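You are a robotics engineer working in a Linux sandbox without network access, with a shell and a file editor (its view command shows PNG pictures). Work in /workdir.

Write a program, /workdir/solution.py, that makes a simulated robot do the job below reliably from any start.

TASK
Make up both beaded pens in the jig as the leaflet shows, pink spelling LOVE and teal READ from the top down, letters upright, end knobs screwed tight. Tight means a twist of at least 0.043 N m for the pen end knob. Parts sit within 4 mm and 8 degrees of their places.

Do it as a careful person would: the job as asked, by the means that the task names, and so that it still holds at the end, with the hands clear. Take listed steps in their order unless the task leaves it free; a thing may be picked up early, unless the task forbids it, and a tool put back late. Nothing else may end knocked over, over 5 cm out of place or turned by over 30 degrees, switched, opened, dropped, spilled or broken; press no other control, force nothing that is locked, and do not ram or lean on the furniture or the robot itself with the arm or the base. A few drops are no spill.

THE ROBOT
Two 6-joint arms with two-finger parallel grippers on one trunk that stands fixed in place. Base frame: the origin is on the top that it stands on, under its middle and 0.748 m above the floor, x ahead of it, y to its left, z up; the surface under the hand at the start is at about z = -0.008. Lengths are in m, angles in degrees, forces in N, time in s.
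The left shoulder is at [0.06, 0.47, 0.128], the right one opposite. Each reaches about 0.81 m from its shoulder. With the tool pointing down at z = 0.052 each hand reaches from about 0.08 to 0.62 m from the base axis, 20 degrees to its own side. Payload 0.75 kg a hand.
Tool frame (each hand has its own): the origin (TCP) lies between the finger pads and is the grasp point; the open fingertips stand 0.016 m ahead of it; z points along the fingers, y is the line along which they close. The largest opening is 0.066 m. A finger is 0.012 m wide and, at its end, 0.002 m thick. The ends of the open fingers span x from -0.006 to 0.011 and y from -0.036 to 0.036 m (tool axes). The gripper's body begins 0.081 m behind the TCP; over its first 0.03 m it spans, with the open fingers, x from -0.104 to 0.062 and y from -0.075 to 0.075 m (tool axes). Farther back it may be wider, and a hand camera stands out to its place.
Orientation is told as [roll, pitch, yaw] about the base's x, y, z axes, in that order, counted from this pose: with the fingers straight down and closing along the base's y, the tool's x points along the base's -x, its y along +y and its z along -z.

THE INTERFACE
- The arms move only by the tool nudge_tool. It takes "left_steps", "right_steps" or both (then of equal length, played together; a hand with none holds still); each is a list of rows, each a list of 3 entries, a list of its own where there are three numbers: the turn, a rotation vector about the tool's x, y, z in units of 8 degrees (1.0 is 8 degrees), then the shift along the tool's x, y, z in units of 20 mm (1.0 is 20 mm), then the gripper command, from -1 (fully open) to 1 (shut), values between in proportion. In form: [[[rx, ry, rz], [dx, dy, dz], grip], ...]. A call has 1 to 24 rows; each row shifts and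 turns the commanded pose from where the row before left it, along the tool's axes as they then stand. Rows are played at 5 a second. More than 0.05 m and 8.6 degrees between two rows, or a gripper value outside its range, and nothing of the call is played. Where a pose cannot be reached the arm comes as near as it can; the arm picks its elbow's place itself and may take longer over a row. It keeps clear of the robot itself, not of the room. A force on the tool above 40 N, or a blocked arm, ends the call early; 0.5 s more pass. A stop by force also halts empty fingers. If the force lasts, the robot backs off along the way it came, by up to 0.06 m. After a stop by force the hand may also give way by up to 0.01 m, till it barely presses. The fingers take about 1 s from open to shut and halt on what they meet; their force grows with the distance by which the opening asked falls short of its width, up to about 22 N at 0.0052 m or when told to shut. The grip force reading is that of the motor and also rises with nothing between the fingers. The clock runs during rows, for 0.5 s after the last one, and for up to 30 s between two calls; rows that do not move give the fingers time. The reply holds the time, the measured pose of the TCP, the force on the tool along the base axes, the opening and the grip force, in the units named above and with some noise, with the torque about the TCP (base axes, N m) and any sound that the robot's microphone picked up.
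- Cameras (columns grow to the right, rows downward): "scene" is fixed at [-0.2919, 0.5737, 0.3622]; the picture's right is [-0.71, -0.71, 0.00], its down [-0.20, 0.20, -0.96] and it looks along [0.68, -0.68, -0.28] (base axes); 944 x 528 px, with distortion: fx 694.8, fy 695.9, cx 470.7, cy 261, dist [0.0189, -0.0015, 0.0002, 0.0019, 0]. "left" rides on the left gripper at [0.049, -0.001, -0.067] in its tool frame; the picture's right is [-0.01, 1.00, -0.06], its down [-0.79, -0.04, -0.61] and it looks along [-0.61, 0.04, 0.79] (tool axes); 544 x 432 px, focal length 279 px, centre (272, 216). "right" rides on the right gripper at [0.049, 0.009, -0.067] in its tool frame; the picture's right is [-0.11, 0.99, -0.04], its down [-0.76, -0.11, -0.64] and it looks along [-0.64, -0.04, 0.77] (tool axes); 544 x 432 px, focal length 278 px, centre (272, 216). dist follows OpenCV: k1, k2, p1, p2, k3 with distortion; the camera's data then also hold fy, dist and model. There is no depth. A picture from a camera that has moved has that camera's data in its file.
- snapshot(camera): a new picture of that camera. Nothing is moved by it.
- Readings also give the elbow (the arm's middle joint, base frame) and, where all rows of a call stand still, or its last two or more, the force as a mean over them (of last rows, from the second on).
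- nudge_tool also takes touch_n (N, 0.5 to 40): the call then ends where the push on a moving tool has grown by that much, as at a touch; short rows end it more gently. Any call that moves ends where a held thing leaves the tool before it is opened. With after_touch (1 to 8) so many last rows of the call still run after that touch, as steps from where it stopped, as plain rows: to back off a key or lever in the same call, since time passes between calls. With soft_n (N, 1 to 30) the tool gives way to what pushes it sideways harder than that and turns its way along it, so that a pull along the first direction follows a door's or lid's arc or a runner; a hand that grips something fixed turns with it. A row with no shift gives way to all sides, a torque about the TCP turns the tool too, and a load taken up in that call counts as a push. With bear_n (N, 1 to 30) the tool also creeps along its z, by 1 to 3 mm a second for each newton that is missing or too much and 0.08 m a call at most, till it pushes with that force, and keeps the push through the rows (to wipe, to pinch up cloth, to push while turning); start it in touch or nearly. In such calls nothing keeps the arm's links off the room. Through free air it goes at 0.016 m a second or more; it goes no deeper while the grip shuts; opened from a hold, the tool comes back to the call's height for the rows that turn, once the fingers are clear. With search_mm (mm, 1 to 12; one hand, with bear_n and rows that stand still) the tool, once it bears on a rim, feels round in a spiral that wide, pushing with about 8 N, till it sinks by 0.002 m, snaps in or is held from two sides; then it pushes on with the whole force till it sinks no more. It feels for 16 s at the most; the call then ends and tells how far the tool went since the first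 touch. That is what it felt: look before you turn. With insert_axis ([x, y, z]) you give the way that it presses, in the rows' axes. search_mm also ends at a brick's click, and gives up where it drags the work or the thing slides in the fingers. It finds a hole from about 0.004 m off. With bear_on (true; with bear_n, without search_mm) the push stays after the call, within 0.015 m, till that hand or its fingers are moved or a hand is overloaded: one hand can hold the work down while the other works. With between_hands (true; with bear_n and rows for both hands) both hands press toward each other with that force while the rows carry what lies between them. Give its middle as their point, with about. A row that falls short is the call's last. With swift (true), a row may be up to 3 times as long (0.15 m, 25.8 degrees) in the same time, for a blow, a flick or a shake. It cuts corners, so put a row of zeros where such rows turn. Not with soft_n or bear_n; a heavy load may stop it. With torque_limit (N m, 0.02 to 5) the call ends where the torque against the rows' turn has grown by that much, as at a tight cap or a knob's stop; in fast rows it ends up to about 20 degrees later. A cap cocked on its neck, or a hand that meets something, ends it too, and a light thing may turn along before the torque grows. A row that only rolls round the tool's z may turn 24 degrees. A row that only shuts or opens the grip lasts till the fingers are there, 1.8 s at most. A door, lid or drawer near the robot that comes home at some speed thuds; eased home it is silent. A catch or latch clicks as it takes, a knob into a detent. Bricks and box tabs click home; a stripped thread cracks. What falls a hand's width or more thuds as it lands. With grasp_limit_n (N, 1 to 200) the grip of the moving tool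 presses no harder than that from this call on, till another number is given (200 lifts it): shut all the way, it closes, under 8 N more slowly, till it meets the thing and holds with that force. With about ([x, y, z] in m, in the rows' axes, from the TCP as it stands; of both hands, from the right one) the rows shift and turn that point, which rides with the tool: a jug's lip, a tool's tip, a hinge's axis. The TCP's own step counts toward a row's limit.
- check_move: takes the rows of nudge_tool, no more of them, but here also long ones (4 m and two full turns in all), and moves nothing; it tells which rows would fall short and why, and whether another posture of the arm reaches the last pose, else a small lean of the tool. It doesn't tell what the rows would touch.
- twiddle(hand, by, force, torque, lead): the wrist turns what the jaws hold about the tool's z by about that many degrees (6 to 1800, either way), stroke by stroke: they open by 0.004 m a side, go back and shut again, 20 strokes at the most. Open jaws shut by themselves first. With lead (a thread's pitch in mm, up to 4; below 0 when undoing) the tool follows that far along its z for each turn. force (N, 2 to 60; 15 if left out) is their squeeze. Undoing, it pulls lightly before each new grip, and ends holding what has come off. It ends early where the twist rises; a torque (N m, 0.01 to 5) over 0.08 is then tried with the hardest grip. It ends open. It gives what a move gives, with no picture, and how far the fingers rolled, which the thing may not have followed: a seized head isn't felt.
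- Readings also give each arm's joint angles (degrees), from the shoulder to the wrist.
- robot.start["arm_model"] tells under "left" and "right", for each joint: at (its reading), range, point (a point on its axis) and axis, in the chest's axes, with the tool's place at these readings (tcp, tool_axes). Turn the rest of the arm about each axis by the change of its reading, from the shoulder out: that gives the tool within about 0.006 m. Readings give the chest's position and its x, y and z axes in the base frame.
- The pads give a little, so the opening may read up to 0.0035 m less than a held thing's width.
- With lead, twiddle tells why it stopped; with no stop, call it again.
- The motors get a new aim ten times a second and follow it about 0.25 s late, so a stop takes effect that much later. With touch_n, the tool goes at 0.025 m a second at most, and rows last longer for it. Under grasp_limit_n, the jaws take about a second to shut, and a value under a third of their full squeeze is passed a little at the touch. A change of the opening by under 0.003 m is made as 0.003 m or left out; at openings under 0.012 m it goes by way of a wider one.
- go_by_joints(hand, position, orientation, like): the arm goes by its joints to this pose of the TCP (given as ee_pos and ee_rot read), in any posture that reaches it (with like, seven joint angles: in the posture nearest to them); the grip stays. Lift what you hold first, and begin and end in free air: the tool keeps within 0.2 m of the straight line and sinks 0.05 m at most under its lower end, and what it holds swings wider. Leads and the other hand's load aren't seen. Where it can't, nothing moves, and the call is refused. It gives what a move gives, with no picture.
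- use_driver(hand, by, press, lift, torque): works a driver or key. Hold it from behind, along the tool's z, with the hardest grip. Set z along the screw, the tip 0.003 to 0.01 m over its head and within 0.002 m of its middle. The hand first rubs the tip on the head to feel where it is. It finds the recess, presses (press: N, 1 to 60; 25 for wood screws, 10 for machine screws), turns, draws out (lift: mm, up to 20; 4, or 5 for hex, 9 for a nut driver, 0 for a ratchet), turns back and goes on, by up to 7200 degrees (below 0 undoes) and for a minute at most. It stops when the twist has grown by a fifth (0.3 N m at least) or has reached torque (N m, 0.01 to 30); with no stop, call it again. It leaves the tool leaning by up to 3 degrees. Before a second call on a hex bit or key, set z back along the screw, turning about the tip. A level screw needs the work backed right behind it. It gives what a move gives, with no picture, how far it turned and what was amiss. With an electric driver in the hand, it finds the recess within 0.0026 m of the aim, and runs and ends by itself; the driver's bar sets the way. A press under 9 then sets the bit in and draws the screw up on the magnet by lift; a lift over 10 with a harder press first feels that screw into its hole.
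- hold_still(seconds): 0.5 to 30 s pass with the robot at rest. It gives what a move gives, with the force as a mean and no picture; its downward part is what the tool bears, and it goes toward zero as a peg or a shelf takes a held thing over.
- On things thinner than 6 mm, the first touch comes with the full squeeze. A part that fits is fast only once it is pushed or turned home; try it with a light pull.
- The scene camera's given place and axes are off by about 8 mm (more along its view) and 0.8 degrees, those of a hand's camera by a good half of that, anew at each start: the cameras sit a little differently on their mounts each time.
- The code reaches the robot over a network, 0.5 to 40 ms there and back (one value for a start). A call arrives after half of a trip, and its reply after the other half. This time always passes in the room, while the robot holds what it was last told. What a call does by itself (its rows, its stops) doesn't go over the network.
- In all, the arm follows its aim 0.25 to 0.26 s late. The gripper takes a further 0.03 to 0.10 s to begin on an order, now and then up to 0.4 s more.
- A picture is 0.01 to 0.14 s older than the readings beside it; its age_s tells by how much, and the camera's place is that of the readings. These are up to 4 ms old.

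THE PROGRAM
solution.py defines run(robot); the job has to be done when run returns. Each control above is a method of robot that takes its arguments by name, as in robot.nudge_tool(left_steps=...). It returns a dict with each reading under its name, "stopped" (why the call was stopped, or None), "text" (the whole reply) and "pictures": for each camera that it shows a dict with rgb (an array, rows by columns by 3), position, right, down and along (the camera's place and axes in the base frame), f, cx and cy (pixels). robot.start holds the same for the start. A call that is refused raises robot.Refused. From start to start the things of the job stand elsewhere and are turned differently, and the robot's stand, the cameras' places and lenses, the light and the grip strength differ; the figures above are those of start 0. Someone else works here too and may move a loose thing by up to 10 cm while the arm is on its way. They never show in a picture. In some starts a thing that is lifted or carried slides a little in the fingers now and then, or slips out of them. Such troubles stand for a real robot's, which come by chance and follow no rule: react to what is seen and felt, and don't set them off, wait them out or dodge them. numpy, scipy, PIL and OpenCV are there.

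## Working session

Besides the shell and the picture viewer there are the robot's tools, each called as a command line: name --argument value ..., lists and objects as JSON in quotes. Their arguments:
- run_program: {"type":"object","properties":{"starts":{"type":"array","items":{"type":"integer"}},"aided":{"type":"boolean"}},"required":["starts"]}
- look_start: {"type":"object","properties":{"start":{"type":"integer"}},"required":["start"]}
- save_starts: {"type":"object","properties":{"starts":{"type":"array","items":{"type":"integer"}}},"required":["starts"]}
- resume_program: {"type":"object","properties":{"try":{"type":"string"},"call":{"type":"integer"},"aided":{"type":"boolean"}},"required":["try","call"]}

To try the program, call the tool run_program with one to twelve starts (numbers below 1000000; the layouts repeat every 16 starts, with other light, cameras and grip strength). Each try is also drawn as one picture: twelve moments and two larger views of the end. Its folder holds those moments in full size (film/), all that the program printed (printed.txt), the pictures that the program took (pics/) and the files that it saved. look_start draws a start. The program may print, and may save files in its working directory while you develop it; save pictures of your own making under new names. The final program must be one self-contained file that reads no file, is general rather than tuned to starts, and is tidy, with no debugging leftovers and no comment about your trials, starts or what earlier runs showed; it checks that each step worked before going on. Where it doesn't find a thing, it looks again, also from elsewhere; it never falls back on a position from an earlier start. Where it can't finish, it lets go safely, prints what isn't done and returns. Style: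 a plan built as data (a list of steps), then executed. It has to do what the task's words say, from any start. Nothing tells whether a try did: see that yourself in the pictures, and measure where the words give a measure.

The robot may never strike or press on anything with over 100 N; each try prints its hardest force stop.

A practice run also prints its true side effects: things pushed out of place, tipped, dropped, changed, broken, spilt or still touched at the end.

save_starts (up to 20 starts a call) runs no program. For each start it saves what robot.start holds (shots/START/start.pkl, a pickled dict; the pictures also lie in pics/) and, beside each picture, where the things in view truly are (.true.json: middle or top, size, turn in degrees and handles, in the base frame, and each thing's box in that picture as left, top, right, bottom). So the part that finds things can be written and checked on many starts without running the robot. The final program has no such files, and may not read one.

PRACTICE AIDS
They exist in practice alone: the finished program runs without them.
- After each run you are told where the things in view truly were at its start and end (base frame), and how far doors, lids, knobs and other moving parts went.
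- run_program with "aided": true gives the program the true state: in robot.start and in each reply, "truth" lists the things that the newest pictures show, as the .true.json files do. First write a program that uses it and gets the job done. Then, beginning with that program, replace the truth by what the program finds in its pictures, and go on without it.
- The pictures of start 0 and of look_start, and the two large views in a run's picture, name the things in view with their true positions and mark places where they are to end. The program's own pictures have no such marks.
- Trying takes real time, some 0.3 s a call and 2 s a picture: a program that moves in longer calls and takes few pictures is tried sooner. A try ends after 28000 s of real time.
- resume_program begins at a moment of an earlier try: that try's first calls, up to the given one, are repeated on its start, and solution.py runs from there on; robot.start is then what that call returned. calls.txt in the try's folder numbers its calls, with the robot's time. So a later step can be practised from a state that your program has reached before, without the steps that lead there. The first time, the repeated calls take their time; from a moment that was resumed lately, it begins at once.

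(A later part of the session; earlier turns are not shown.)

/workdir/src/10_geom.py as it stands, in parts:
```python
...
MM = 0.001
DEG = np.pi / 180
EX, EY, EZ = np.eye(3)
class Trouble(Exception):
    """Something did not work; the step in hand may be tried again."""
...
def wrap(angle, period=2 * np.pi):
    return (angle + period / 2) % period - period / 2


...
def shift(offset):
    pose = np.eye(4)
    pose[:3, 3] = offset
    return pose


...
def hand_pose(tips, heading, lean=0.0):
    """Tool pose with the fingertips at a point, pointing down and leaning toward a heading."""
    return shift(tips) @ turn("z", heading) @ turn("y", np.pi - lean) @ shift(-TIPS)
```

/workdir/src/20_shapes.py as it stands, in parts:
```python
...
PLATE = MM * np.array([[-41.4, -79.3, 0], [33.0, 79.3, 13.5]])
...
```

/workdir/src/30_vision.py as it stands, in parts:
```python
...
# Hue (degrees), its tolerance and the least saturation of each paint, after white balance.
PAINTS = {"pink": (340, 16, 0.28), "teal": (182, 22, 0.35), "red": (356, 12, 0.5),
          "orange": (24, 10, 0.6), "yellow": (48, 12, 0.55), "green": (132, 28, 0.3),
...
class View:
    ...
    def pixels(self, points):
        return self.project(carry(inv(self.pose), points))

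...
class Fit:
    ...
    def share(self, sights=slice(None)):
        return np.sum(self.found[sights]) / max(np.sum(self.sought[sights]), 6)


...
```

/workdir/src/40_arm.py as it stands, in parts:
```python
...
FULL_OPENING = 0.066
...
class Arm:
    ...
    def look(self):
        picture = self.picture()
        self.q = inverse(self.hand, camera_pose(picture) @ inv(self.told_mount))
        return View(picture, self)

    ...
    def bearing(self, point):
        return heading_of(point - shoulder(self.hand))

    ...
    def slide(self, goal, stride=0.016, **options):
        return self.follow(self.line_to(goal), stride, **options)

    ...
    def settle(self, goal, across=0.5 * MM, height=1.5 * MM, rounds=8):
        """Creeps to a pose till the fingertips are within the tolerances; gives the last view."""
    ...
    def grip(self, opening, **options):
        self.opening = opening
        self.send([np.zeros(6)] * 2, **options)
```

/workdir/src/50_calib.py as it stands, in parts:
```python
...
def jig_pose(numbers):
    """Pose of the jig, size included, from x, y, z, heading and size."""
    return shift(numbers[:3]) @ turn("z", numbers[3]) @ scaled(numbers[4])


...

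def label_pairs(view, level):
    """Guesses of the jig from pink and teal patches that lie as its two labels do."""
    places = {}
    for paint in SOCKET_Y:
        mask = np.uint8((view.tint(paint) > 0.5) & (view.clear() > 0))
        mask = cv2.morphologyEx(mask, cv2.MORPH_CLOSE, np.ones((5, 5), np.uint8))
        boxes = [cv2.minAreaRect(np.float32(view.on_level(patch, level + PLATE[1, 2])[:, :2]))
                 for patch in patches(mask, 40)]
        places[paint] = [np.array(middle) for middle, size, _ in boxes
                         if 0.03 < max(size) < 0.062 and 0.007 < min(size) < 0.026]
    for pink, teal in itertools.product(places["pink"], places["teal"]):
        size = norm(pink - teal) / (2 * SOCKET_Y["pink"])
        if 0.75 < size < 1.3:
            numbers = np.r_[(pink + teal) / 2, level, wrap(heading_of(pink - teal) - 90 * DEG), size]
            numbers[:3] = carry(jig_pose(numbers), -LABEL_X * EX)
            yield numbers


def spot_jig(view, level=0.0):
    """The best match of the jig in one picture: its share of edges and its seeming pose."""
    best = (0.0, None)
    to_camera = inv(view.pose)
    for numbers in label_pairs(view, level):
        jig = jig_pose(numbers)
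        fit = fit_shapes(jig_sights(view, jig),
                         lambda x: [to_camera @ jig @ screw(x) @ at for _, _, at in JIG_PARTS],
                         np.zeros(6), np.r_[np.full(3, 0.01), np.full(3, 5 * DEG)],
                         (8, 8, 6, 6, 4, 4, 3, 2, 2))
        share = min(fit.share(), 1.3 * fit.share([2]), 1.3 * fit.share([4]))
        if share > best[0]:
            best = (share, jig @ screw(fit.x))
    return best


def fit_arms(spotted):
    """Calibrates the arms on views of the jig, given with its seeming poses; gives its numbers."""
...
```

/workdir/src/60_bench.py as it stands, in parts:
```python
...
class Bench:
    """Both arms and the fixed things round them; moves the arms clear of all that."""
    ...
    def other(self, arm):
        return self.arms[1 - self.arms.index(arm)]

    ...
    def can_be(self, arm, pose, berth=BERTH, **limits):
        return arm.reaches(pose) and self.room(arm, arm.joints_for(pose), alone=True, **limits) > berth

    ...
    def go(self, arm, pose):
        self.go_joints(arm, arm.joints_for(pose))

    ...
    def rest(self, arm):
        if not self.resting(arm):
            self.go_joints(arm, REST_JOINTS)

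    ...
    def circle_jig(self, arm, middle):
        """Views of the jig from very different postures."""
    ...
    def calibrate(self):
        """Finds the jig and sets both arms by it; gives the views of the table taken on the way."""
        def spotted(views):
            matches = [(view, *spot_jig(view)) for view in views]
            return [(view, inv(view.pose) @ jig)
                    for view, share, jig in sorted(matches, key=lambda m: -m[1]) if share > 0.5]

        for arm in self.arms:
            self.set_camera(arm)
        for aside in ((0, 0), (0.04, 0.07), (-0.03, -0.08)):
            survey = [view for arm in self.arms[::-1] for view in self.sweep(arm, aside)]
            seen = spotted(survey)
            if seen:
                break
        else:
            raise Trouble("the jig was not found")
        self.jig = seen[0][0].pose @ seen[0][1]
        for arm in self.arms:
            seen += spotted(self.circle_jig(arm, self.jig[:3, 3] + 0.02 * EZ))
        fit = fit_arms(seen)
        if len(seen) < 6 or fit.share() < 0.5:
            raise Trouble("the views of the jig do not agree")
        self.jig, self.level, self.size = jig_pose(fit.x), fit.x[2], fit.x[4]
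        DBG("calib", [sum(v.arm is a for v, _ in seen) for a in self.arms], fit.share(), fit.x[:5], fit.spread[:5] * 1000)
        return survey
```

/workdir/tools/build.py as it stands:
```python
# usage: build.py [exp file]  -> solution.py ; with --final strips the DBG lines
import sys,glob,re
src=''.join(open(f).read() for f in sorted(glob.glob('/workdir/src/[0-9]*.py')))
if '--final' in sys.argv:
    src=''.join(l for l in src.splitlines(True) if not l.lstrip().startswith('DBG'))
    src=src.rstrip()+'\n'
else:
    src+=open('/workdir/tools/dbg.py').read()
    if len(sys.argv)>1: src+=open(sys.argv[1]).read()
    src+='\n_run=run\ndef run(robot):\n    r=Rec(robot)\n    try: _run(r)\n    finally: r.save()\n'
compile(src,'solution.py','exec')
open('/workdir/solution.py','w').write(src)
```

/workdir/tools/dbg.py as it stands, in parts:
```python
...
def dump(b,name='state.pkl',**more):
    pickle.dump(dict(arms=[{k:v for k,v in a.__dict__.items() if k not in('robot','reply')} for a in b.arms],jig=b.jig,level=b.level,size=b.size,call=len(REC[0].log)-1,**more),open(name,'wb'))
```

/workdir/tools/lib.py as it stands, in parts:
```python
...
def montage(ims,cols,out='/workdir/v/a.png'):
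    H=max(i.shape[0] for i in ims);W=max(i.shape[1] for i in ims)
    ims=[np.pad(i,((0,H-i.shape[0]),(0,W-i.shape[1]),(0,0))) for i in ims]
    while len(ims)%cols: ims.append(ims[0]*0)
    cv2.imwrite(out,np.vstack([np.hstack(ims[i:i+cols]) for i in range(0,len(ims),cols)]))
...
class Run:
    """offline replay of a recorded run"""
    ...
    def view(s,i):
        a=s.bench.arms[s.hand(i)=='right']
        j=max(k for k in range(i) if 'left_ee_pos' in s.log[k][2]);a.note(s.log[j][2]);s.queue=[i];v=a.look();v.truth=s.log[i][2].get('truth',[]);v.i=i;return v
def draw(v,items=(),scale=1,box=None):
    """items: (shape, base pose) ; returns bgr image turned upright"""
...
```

```bash
cd /workdir && python - <<'E'
s=open('src/30_vision.py').read()
s=s.replace('"pink": (340, 16, 0.28), "teal": (182, 22, 0.35)','"pink": (335, 18, 0.22), "teal": (186, 22, 0.2)')
open('src/30_vision.py','w').write(s)
s=open('src/50_calib.py').read()
s=s.replace('''            yield numbers
''','''            yield jig_pose(numbers)
''')
s=s.replace('''def spot_jig(view, level=0.0):''','''def spot_jig(view, expected=None):''')
s=s.replace('''    for numbers in label_pairs(view, level):
        jig = jig_pose(numbers)
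''','''    for jig in [*label_pairs(view), *([] if expected is None else [expected])]:
''')
s=s.replace("def label_pairs(view, level):","def label_pairs(view):").replace("level + PLATE[1, 2])","PLATE[1, 2])").replace("(pink + teal) / 2, level,","(pink + teal) / 2, 0,")
open('src/50_calib.py','w').write(s)
s=open('src/60_bench.py').read()
s=s.replace("*spot_jig(view))","*spot_jig(view, self.jig))")
s=s.replace('''        for arm in self.arms:
            seen += spotted(self.circle_jig(arm, self.jig[:3, 3] + 0.02 * EZ))
        fit = fit_arms(seen)
        if len(seen) < 6 or fit.share() < 0.5:
            raise Trouble("the views of the jig do not agree")
        self.jig, self.level, self.size = jig_pose(fit.x), fit.x[2], fit.x[4]
''','''        views = [view for view, _ in seen]
        for arm in self.arms:
            views += self.circle_jig(arm, self.jig[:3, 3] + 0.02 * EZ)
        for _ in range(2):
            seen = spotted(views)
            fit = fit_arms(seen)
            self.jig, self.level, self.size = jig_pose(fit.x), fit.x[2], fit.x[4]
        if len(seen) < 6 or fit.share() < 0.5:
            raise Trouble("the views of the jig do not agree")
''')
open('src/60_bench.py','w').write(s)
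E
cat > exp/e3.py <<'E'
def run(robot):
    b=Bench(robot)
    b.calibrate()
    th={}
    for n,kw,d in robot.log:
        for t in d.get('truth',[]): th[t['name'],tuple(t['centre'])]=t
    marks=[];call=len(robot.log)-1
    dump(b,marks=marks,things=list(th.values()))
    k=0
    for t in sorted(th.values(),key=lambda t:t['centre'][1]):
        if not any(w in t['name'] for w in('bead','knob','barrel')): continue
        p=np.array(t['centre']);a=b.arms[int(p[1]<0)];b.rest(b.other(a))
        br=a.bearing(p);hd=br+wrap(t['yaw']*DEG-br,np.pi/2) if 'bead' in t['name'] else br if 'knob' in t['name'] else -np.pi/2
        lean={'bead':25,'knob':0,'rrel':0}[t['name'][-4:]]*DEG
        front=max(.45,p[0]+.025)
        g=hand_pose(p+.0015*EZ,hd,lean);h=shift([0,0,.065])@g
        if not b.can_be(a,h,front=front): continue
        try:
            a.opening=FULL_OPENING
            b.go(a,h);a.look();marks.append((t,'hover',len(robot.log)-1))
            k+=1
            a.opening=.034
            if 'barrel' not in t['name'] and (k%3==0 or 'knob' in t['name']) and b.can_be(a,g,.003,floor=-.01,front=front) and sorted(norm(np.array(u['centre'])-p) for u in th.values())[1]>.05:
                a.slide(shift([0,0,.025])@g);a.look();marks.append((t,'near',len(robot.log)-1))
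                a.settle(shift([0,0,.02])@g,1.5*MM,3*MM)
                a.slide(shift([0,0,.003])@g);a.settle(g,1*MM,1.5*MM);marks.append((t,'at',len(robot.log)-1))
                a.grip(0);a.look();marks.append((t,'shut',len(robot.log)-1))
                a.slide(h);a.look();marks.append((t,'lifted',len(robot.log)-1))
                a.slide(shift([0,0,.003])@g);a.settle(g,2*MM,1*MM);a.grip(.034);a.slide(h)
        except Trouble as e: print(e)
    dump(b,marks=marks,things=list(th.values()),ready=call)
E
python tools/build.py exp/e3.py
```

```text
(no output)
```

run_program --starts '[0,1,3,4,6,10,11,13]' --aided true

```text
start 0: the program ran to its end; ended at 222 s after 170 calls; force stops 0; side effects: none; picture: runs/011_start0/film.png
truly, at the start (base frame, m): pink pen barrel middle [0.219, 0.216, 0.009], turned 60.0 degrees; white letter bead middle [0.416, -0.089, -0.001], turned 51.0 degrees; purple letter bead middle [0.395, 0.001, -0.001], turned -97.0 degrees; orange letter bead middle [0.423, -0.21, -0.001], turned -150.0 degrees; red letter bead middle [0.253, 0.038, -0.001], turned 59.0 degrees; teal pen barrel middle [0.264, 0.192, 0.009], turned 60.0 degrees; green letter bead middle [0.319, -0.296, -0.001], turned -31.0 degrees; yellow letter bead middle [0.438, -0.115, -0.001], turned -24.0 degrees; white letter bead middle [0.353, -0.2, -0.001], turned 82.0 degrees; blue letter bead middle [0.264, -0.013, -0.001], turned 2.0 degrees; pen end knob middle [0.407, 0.035, 0.0], turned -68.0 degrees; pen end knob middle [0.398, 0.183, 0.0], turned -37.0 degrees; pen rest middle [0.251, 0.221, -0.001], turned -119.0 degrees; leaflet middle [0.589, 0.005, 0.122], turned -93.0 degrees; flower type block middle [0.286, 0.389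, 0.003], turned -103.0 degrees; letter b type block middle [0.359, 0.414, 0.004], turned -97.0 degrees
truly, at the end (base frame, m): pink pen barrel middle [0.219, 0.216, 0.009], turned 60.0 degrees; white letter bead middle [0.416, -0.089, -0.001], turned 51.0 degrees; orange letter bead middle [0.423, -0.21, -0.001], turned -150.0 degrees; red letter bead middle [0.254, 0.04, -0.001], turned 61.0 degrees; teal pen barrel middle [0.264, 0.192, 0.009], turned 60.0 degrees; green letter bead middle [0.319, -0.296, -0.001], turned -31.0 degrees; yellow letter bead middle [0.438, -0.115, -0.001], turned -24.0 degrees; white letter bead middle [0.353, -0.199, -0.001], turned 82.0 degrees; blue letter bead middle [0.265, -0.012, -0.001], turned 2.0 degrees; pen end knob middle [0.407, 0.035, 0.0], turned -68.0 degrees; pen end knob middle [0.398, 0.183, 0.0], turned -37.0 degrees; pen rest middle [0.251, 0.221, -0.001], turned -119.0 degrees; letter s type block middle [0.281, 0.471, 0.004], turned -63.0 degrees; letter e type block middle [0.401, 0.488, 0.003], turned -63.0 degrees; leaflet middle [0.589, 0.005, 0.122], turned -93.0 degrees
#87 calib (12 12) 0.824 [0.35 -0.042 -0.008 0.017 0.967] [0.188 0.122 0.282 0.577 0.776]

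start 1: the program ran to its end; ended at 149 s after 113 calls; force stops 0; side effects: none; picture: runs/011_start1/film.png
truly, at the start (base frame, m): pink pen barrel middle [0.288, -0.1, 0.015], turned -68.0 degrees; white letter bead middle [0.243, -0.509, 0.005], turned 44.0 degrees; purple letter bead middle [0.298, -0.205, 0.005], turned 1.0 degrees; orange letter bead middle [0.276, -0.361, 0.005], turned -5.0 degrees; red letter bead middle [0.281, -0.405, 0.005], turned -97.0 degrees; teal pen barrel middle [0.336, -0.082, 0.015], turned -68.0 degrees; green letter bead middle [0.372, -0.232, 0.005], turned 122.0 degrees; yellow letter bead middle [0.234, -0.446, 0.005], turned 175.0 degrees; white letter bead middle [0.459, -0.326, 0.005], turned -61.0 degrees; blue letter bead middle [0.208, -0.325, 0.005], turned -102.0 degrees; pen end knob middle [0.44, -0.464, 0.006], turned -42.0 degrees; pen end knob middle [0.428, -0.193, 0.006], turned 107.0 degrees; leaflet middle [0.563, 0.397, 0.126], turned -86.0 degrees; side stick middle [0.31, 0.586, 0.007], turned 4.0 degrees; type chase middle [0.251, 0.41, 0.006], turned -142.0 degrees; spacing bar middle [0.264, 0.584, 0.005], turned -85.0 degrees
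truly, at the end (base frame, m): pink pen barrel middle [0.288, -0.1, 0.015], turned -68.0 degrees; white letter bead middle [0.243, -0.509, 0.005], turned 44.0 degrees; purple letter bead middle [0.298, -0.205, 0.005], turned 1.0 degrees; orange letter bead middle [0.276, -0.361, 0.005], turned -5.0 degrees; red letter bead middle [0.281, -0.405, 0.005], turned -97.0 degrees; teal pen barrel middle [0.336, -0.082, 0.015], turned -68.0 degrees; green letter bead middle [0.372, -0.232, 0.005], turned 122.0 degrees; yellow letter bead middle [0.234, -0.446, 0.005], turned 175.0 degrees; white letter bead middle [0.459, -0.326, 0.005], turned -61.0 degrees; blue letter bead middle [0.209, -0.325, 0.005], turned -101.0 degrees; pen end knob middle [0.44, -0.464, 0.006], turned -42.0 degrees; pen end knob middle [0.428, -0.193, 0.006], turned 107.0 degrees; pen rest middle [0.306, -0.076, 0.005], turned -69.0 degrees; flower type block middle [0.255, 0.087, 0.009], turned -98.0 degrees; letter i type block middle [0.188, 0.109, 0.009], turned -74.0 degrees; spacing bar middle [0.218, 0.581, 0.005], turned -88.0 degrees
#73 calib (4 13) 0.787 [0.341 -0.352 -0.003 0.05 1.027] [0.254 0.476 0.261 1.683 0.897]

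start 3: the program ran to its end; ended at 231 s after 189 calls; force stops 0; side effects: none; picture: runs/011_start3/film.png
truly, at the start (base frame, m): pink pen barrel middle [0.251, 0.244, 0.012], turned 82.0 degrees; white letter bead middle [0.322, -0.133, 0.001], turned -158.0 degrees; purple letter bead middle [0.361, 0.133, 0.001], turned -132.0 degrees; orange letter bead middle [0.422, -0.179, 0.001], turned 169.0 degrees; red letter bead middle [0.446, -0.059, 0.001], turned 126.0 degrees; teal pen barrel middle [0.296, 0.222, 0.012], turned 67.0 degrees; green letter bead middle [0.37, -0.159, 0.001], turned 126.0 degrees; yellow letter bead middle [0.522, -0.216, 0.001], turned 26.0 degrees; white letter bead middle [0.4, -0.079, 0.001], turned 18.0 degrees; blue letter bead middle [0.305, 0.123, 0.001], turned -104.0 degrees; pen end knob middle [0.407, 0.107, 0.002], turned -91.0 degrees; pen end knob middle [0.068, 0.193, 0.002], turned -32.0 degrees; pen rest middle [0.284, 0.253, 0.001], turned -110.0 degrees; leaflet middle [0.594, 0.099, 0.126], turned -84.0 degrees; flower type block middle [0.256, 0.438, 0.005], turned -100.0 degrees; letter b type block middle [0.312, 0.47, 0.005], turned -101.0 degrees
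truly, at the end (base frame, m): pink pen barrel middle [0.251, 0.244, 0.012], turned 82.0 degrees; white letter bead middle [0.322, -0.133, 0.001], turned -158.0 degrees; orange letter bead middle [0.422, -0.179, 0.001], turned 169.0 degrees; red letter bead middle [0.444, -0.056, 0.001], turned 126.0 degrees; teal pen barrel middle [0.296, 0.222, 0.012], turned 67.0 degrees; green letter bead middle [0.367, -0.152, 0.001], turned 126.0 degrees; yellow letter bead middle [0.522, -0.216, 0.001], turned 26.0 degrees; white letter bead middle [0.4, -0.079, 0.001], turned 18.0 degrees; blue letter bead middle [0.305, 0.123, 0.001], turned -104.0 degrees; pen end knob middle [0.407, 0.107, 0.002], turned -91.0 degrees; pen end knob middle [0.062, 0.192, 0.002], turned -28.0 degrees; pen rest middle [0.284, 0.253, 0.001], turned -110.0 degrees; flower type block middle [0.256, 0.438, 0.005], turned -100.0 degrees; letter i type block middle [0.187, 0.446, 0.006], turned -94.0 degrees; letter b type block middle [0.312, 0.47, 0.005], turned -101.0 degrees; letter s type block middle [0.245, 0.52, 0.006], turned -41.0 degrees
#84 calib (13 12) 0.815 [0.348 0.006 -0.006 0.099 0.998] [0.178 0.111 0.29 0.497 0.566]

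start 4: the program ran to its end; ended at 163 s after 109 calls; force stops 0; side effects: none; picture: runs/011_start4/film.png
truly, at the start (base frame, m): pink pen barrel middle [0.281, 0.126, 0.01], turned 83.0 degrees; white letter bead middle [0.433, -0.151, 0.001], turned -36.0 degrees; purple letter bead middle [0.462, -0.226, 0.001], turned -148.0 degrees; orange letter bead middle [0.424, -0.198, 0.001], turned -47.0 degrees; red letter bead middle [0.457, -0.09, 0.001], turned -52.0 degrees; teal pen barrel middle [0.325, 0.117, 0.011], turned -98.0 degrees; green letter bead middle [0.408, -0.288, 0.001], turned 65.0 degrees; yellow letter bead middle [0.278, -0.012, 0.001], turned 68.0 degrees; white letter bead middle [0.471, -0.128, 0.001], turned -130.0 degrees; blue letter bead middle [0.302, -0.092, 0.001], turned -114.0 degrees; pen end knob middle [0.42, -0.116, 0.002], turned -136.0 degrees; pen end knob middle [0.527, 0.114, 0.002], turned 34.0 degrees; pen rest middle [0.305, 0.126, 0.001], turned -97.0 degrees; leaflet middle [0.61, -0.166, 0.121], turned -97.0 degrees; flower type block middle [0.362, 0.283, 0.005], turned -48.0 degrees; letter b type block middle [0.428, 0.325, 0.005], turned -50.0 degrees
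truly, at the end (base frame, m): pink pen barrel middle [0.281, 0.126, 0.01], turned 83.0 degrees; white letter bead middle [0.433, -0.151, 0.001], turned -36.0 degrees; purple letter bead middle [0.462, -0.226, 0.001], turned -148.0 degrees; orange letter bead middle [0.424, -0.198, 0.001], turned -47.0 degrees; red letter bead middle [0.457, -0.09, 0.001], turned -52.0 degrees; teal pen barrel middle [0.325, 0.117, 0.011], turned -98.0 degrees; green letter bead middle [0.408, -0.288, 0.001], turned 65.0 degrees; yellow letter bead middle [0.278, -0.012, 0.001], turned 68.0 degrees; white letter bead middle [0.471, -0.128, 0.001], turned -130.0 degrees; blue letter bead middle [0.302, -0.092, 0.001], turned -114.0 degrees; pen end knob middle [0.42, -0.116, 0.002], turned -136.0 degrees; pen end knob middle [0.527, 0.114, 0.002], turned 34.0 degrees; pen rest middle [0.305, 0.126, 0.001], turned -97.0 degrees; flower type block middle [0.362, 0.283, 0.005], turned -48.0 degrees; leaflet middle [0.61, -0.166, 0.121], turned -97.0 degrees
#87 calib (12 15) 0.779 [0.357 -0.13 -0.005 -0.108 0.96] [0.143 0.125 0.27 0.379 0.558]

start 6: the program ran to its end; ended at 185 s after 128 calls; force stops 0; side effects: none; picture: runs/011_start6/film.png
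truly, at the start (base frame, m): pink pen barrel middle [0.141, 0.126, 0.018], turned -52.0 degrees; white letter bead middle [0.227, -0.018, 0.007], turned 79.0 degrees; purple letter bead middle [0.254, 0.024, 0.007], turned 49.0 degrees; orange letter bead middle [0.422, 0.073, 0.007], turned -79.0 degrees; red letter bead middle [0.282, -0.234, 0.007], turned -93.0 degrees; teal pen barrel middle [0.183, 0.15, 0.018], turned -52.0 degrees; green letter bead middle [0.313, -0.153, 0.007], turned -66.0 degrees; yellow letter bead middle [0.365, -0.236, 0.007], turned 163.0 degrees; white letter bead middle [0.409, -0.217, 0.007], turned 40.0 degrees; blue letter bead middle [0.184, 0.027, 0.007], turned 49.0 degrees; pen end knob middle [0.27, 0.14, 0.008], turned -104.0 degrees; pen end knob middle [0.493, 0.25, 0.008], turned 157.0 degrees; pen rest middle [0.153, 0.153, 0.007], turned -60.0 degrees; leaflet middle [0.592, -0.055, 0.135], turned -87.0 degrees; flower type block middle [0.281, 0.448, 0.011], turned -126.0 degrees; letter b type block middle [0.34, 0.466, 0.011], turned -81.0 degrees
truly, at the end (base frame, m): pink pen barrel middle [0.141, 0.126, 0.018], turned -52.0 degrees; white letter bead middle [0.227, -0.018, 0.007], turned 79.0 degrees; purple letter bead middle [0.254, 0.024, 0.007], turned 49.0 degrees; orange letter bead middle [0.422, 0.073, 0.007], turned -79.0 degrees; red letter bead middle [0.282, -0.234, 0.007], turned -93.0 degrees; teal pen barrel middle [0.183, 0.15, 0.018], turned -52.0 degrees; green letter bead middle [0.313, -0.153, 0.007], turned -66.0 degrees; yellow letter bead middle [0.365, -0.236, 0.007], turned 163.0 degrees; white letter bead middle [0.409, -0.217, 0.007], turned 40.0 degrees; blue letter bead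 middle [0.184, 0.027, 0.007], turned 49.0 degrees; pen end knob middle [0.268, 0.139, 0.008], turned -104.0 degrees; pen end knob middle [0.493, 0.25, 0.008], turned 157.0 degrees; pen rest middle [0.153, 0.153, 0.007], turned -60.0 degrees; flower type block middle [0.281, 0.448, 0.011], turned -126.0 degrees; letter i type block middle [0.218, 0.475, 0.01], turned -55.0 degrees; letter b type block middle [0.34, 0.466, 0.011], turned -81.0 degrees
#86 calib (12 13) 0.8 [0.345 0.013 0. 0.014 1.062] [0.179 0.114 0.278 0.473 0.639]

start 10: the program ran to its end; ended at 211 s after 174 calls; force stops 0; side effects: none; picture: runs/011_start10/film.png
truly, at the start (base frame, m): pink pen barrel middle [0.15, -0.043, 0.01], turned 103.0 degrees; white letter bead middle [0.193, -0.187, 0.0], turned -179.0 degrees; purple letter bead middle [0.273, -0.125, 0.0], turned 30.0 degrees; orange letter bead middle [0.201, -0.257, 0.0], turned -88.0 degrees; red letter bead middle [0.329, -0.299, 0.0], turned 61.0 degrees; teal pen barrel middle [0.195, -0.028, 0.01], turned 103.0 degrees; green letter bead middle [0.493, -0.329, 0.0], turned -106.0 degrees; yellow letter bead middle [0.36, -0.41, 0.0], turned -11.0 degrees; white letter bead middle [0.286, -0.214, 0.0], turned -168.0 degrees; blue letter bead middle [0.432, -0.079, 0.0], turned 75.0 degrees; pen end knob middle [0.496, -0.146, 0.001], turned -110.0 degrees; pen end knob middle [0.365, 0.142, 0.001], turned 26.0 degrees; leaflet middle [0.555, 0.557, 0.116], turned -83.0 degrees; heart type block middle [0.337, 0.44, 0.004], turned -80.0 degrees; letter r type block middle [0.392, 0.395, 0.005], turned -133.0 degrees; letter e type block middle [0.387, 0.338, 0.004], turned -98.0 degrees
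truly, at the end (base frame, m): pink pen barrel middle [0.15, -0.043, 0.01], turned 103.0 degrees; white letter bead middle [0.19, -0.186, 0.0], turned -179.0 degrees; purple letter bead middle [0.273, -0.125, 0.0], turned 30.0 degrees; orange letter bead middle [0.201, -0.257, 0.0], turned -88.0 degrees; red letter bead middle [0.326, -0.298, 0.0], turned 61.0 degrees; teal pen barrel middle [0.195, -0.028, 0.01], turned 103.0 degrees; green letter bead middle [0.493, -0.329, 0.0], turned -106.0 degrees; yellow letter bead middle [0.36, -0.41, 0.0], turned -11.0 degrees; white letter bead middle [0.286, -0.214, 0.0], turned -168.0 degrees; blue letter bead middle [0.432, -0.079, 0.0], turned 75.0 degrees; pen end knob middle [0.496, -0.146, 0.001], turned -110.0 degrees; pen end knob middle [0.366, 0.141, 0.001], turned 26.0 degrees; letter b type block middle [0.343, 0.253, 0.004], turned -59.0 degrees; flower type block middle [0.268, 0.237, 0.004], turned -77.0 degrees; letter i type block middle [0.214, 0.244, 0.004], turned -35.0 degrees; letter e type block middle [0.387, 0.338, 0.004], turned -98.0 degrees
#87 calib (11 14) 0.793 [0.37 -0.198 -0.007 0.105 0.948] [0.217 0.186 0.336 0.635 0.702]

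start 11: the program ran to its end; ended at 211 s after 152 calls; force stops 0; side effects: none; picture: runs/011_start11/film.png
truly, at the start (base frame, m): pink pen barrel middle [0.357, 0.234, 0.011], turned -168.0 degrees; white letter bead middle [0.413, 0.028, 0.0], turned -67.0 degrees; purple letter bead middle [0.399, -0.075, 0.0], turned 27.0 degrees; orange letter bead middle [0.386, -0.004, 0.0], turned -20.0 degrees; red letter bead middle [0.337, -0.252, 0.0], turned 61.0 degrees; teal pen barrel middle [0.406, 0.251, 0.011], turned 152.0 degrees; green letter bead middle [0.25, 0.084, 0.0], turned -129.0 degrees; yellow letter bead middle [0.394, 0.099, 0.0], turned 117.0 degrees; white letter bead middle [0.311, 0.098, 0.0], turned 59.0 degrees; blue letter bead middle [0.351, -0.319, 0.0], turned 56.0 degrees; pen end knob middle [0.442, 0.01, 0.001], turned -62.0 degrees; pen end knob middle [0.088, 0.174, 0.001], turned 137.0 degrees; pen rest middle [0.379, 0.258, 0.001], turned -69.0 degrees; leaflet middle [0.59, 0.016, 0.128], turned -90.0 degrees; flower type block middle [0.278, 0.433, 0.005], turned -119.0 degrees; letter b type block middle [0.34, 0.477, 0.006], turned -76.0 degrees
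truly, at the end (base frame, m): pink pen barrel middle [0.357, 0.234, 0.011], turned -168.0 degrees; white letter bead middle [0.413, 0.028, 0.0], turned -67.0 degrees; purple letter bead middle [0.399, -0.075, 0.0], turned 27.0 degrees; orange letter bead middle [0.386, -0.004, 0.0], turned -20.0 degrees; red letter bead middle [0.337, -0.252, 0.0], turned 61.0 degrees; teal pen barrel middle [0.406, 0.251, 0.011], turned 152.0 degrees; green letter bead middle [0.25, 0.085, 0.0], turned -129.0 degrees; yellow letter bead middle [0.394, 0.099, 0.0], turned 117.0 degrees; white letter bead middle [0.311, 0.098, 0.0], turned 59.0 degrees; blue letter bead middle [0.351, -0.319, 0.0], turned 56.0 degrees; pen end knob middle [0.442, 0.01, 0.001], turned -62.0 degrees; pen end knob middle [0.09, 0.173, 0.001], turned 137.0 degrees; pen rest middle [0.379, 0.258, 0.001], turned -69.0 degrees; flower type block middle [0.278, 0.433, 0.005], turned -119.0 degrees; letter b type block middle [0.34, 0.477, 0.006], turned -76.0 degrees; leaflet middle [0.59, 0.016, 0.128], turned -90.0 degrees
#89 calib (11 12) 0.797 [0.343 0.013 -0.006 0.048 0.923] [0.177 0.108 0.278 0.672 0.984]

start 13: the program ran to its end; ended at 226 s after 197 calls; force stops 0; side effects: none; picture: runs/011_start13/film.png
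truly, at the start (base frame, m): pink pen barrel middle [0.201, 0.146, 0.012], turned 97.0 degrees; white letter bead middle [0.363, -0.142, 0.002], turned 60.0 degrees; purple letter bead middle [0.47, -0.171, 0.002], turned -62.0 degrees; orange letter bead middle [0.298, -0.247, 0.002], turned 147.0 degrees; red letter bead middle [0.418, -0.162, 0.002], turned -22.0 degrees; teal pen barrel middle [0.25, 0.153, 0.012], turned 97.0 degrees; green letter bead middle [0.432, -0.049, 0.002], turned -65.0 degrees; yellow letter bead middle [0.382, -0.207, 0.002], turned -74.0 degrees; white letter bead middle [0.178, 0.04, 0.002], turned 77.0 degrees; blue letter bead middle [0.112, -0.208, 0.002], turned 42.0 degrees; pen end knob middle [0.345, 0.15, 0.003], turned -44.0 degrees; pen end knob middle [0.369, 0.327, 0.003], turned -5.0 degrees; pen rest middle [0.22, 0.177, 0.002], turned -85.0 degrees; leaflet middle [0.614, -0.06, 0.127], turned -91.0 degrees; flower type block middle [0.279, 0.405, 0.006], turned -113.0 degrees
truly, at the end (base frame, m): pink pen barrel middle [0.201, 0.146, 0.012], turned 97.0 degrees; white letter bead middle [0.357, -0.138, 0.002], turned 61.0 degrees; purple letter bead middle [0.47, -0.171, 0.002], turned -62.0 degrees; orange letter bead middle [0.298, -0.247, 0.002], turned 147.0 degrees; red letter bead middle [0.418, -0.162, 0.002], turned -22.0 degrees; teal pen barrel middle [0.25, 0.153, 0.012], turned 97.0 degrees; green letter bead middle [0.432, -0.049, 0.002], turned -65.0 degrees; yellow letter bead middle [0.38, -0.204, 0.002], turned -74.0 degrees; white letter bead middle [0.178, 0.04, 0.002], turned 77.0 degrees; blue letter bead middle [0.112, -0.208, 0.002], turned 42.0 degrees; pen end knob middle [0.34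, 0.147, 0.003], turned -42.0 degrees; pen end knob middle [0.369, 0.324, 0.003], turned -3.0 degrees; letter b type block middle [0.371, 0.426, 0.006], turned -79.0 degrees; flower type block middle [0.279, 0.405, 0.006], turned -113.0 degrees; letter i type block middle [0.229, 0.435, 0.005], turned -89.0 degrees; letter s type block middle [0.312, 0.512, 0.007], turned -84.0 degrees
#86 calib (11 11) 0.732 [0.361 -0.022 -0.005 -0.031 1.005] [0.218 0.155 0.35 0.625 0.956]
```

```bash
cd /workdir && cat > tools/t4.py <<'E'
exec(open('tools/lib.py').read())
ims=[]
for s in (0,1,3,4,6,10,11,13):
    r=Run(f'011_start{s}')
    print(s,len(r.state['things']),sum('bead' in t['name'] for t in r.state['things']),[(t['name'][:5],k) for t,k,i in r.state['marks'] if k=='hover'].__len__(),[len(l[2].get('truth',[])) for l in r.log if l[0]=='snapshot'][:20])
r=Run('011_start13')
M=r.state['marks']
for t,k,i in M:
    if k!='hover' or 'barrel' in t['name']: ims.append(cv2.resize(draw(r.view(i))[100:,70:-70],None,fx=.7,fy=.7,interpolation=cv2.INTER_AREA))
montage(ims,5)
E
python tools/t4.py
```

```text
0 23 8 12 [16, 16, 16, 16, 16, 16, 16, 16, 16, 16, 16, 16, 16, 16, 16, 16, 16, 16, 16, 16]
1 30 8 10 [16, 16, 16, 16, 16, 16, 16, 16, 16, 16, 16, 16, 16, 16, 16, 16, 16, 16, 16, 16]
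3 21 8 12 [16, 16, 16, 16, 16, 16, 16, 16, 16, 16, 16, 16, 16, 16, 16, 16, 16, 16, 16, 16]
4 25 8 10 [16, 16, 16, 16, 16, 16, 16, 16, 16, 16, 16, 16, 16, 16, 16, 16, 16, 16, 15, 15]
6 21 8 11 [16, 16, 16, 16, 16, 16, 16, 16, 16, 16, 16, 16, 16, 16, 16, 16, 16, 16, 16, 16]
10 26 8 10 [16, 16, 16, 16, 16, 16, 16, 16, 16, 16, 16, 16, 16, 16, 16, 16, 16, 16, 16, 16]
11 21 8 11 [16, 16, 16, 16, 16, 16, 16, 16, 16, 16, 16, 16, 16, 16, 16, 16, 16, 16, 16, 16]
13 22 8 12 [15, 15, 16, 16, 16, 16, 16, 16, 16, 16, 16, 16, 16, 16, 16, 16, 16, 16, 15, 15]
```

View /workdir/v/a.png

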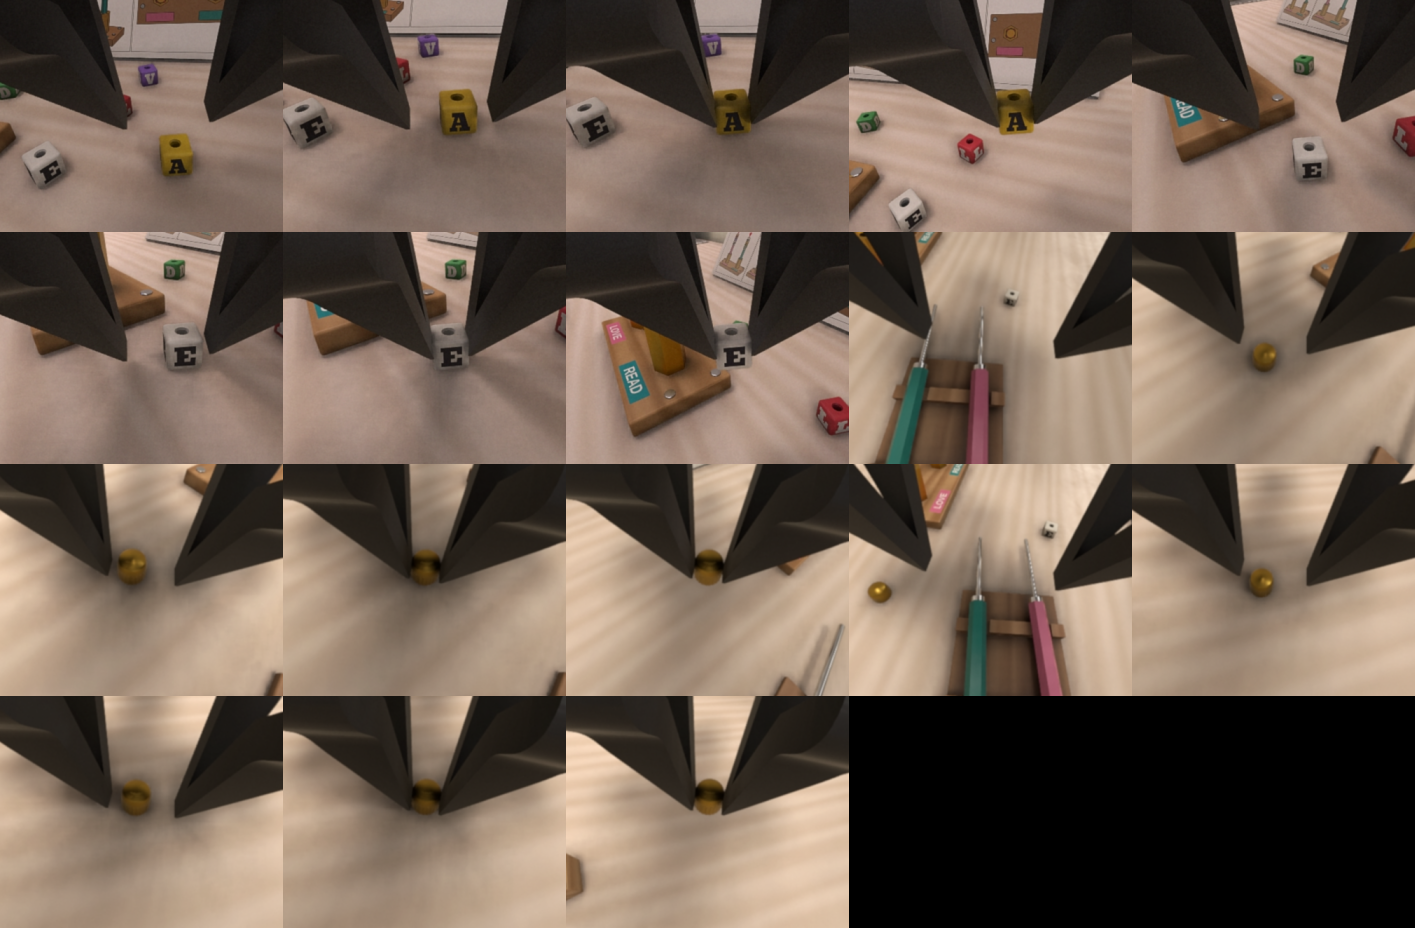

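```bash
cd /workdir && cat > tools/t4.py <<'E'
exec(open('tools/lib.py').read())
ims=[];big=[]
for s in (0,3,10,6,11):
    r=Run(f'011_start{s}')
    for t,k,i in r.state['marks']:
        v=r.view(i);c=v.pixels(np.array(t['centre']))
        if k in('at','lifted') or (k=='near' and 'knob' in t['name']): ims.append(np.clip(draw(v,scale=2,box=(c,45))*1.5,0,255).astype(np.uint8))
        if 'pink' in t['name'] and s in(3,0,6): big.append(np.rot90(draw(v,scale=2)[250:,330:750]))
montage(ims[:32],8);montage(big[:2],2,'v/b.png')
E
python tools/t4.py
```

```text
(no output)
```

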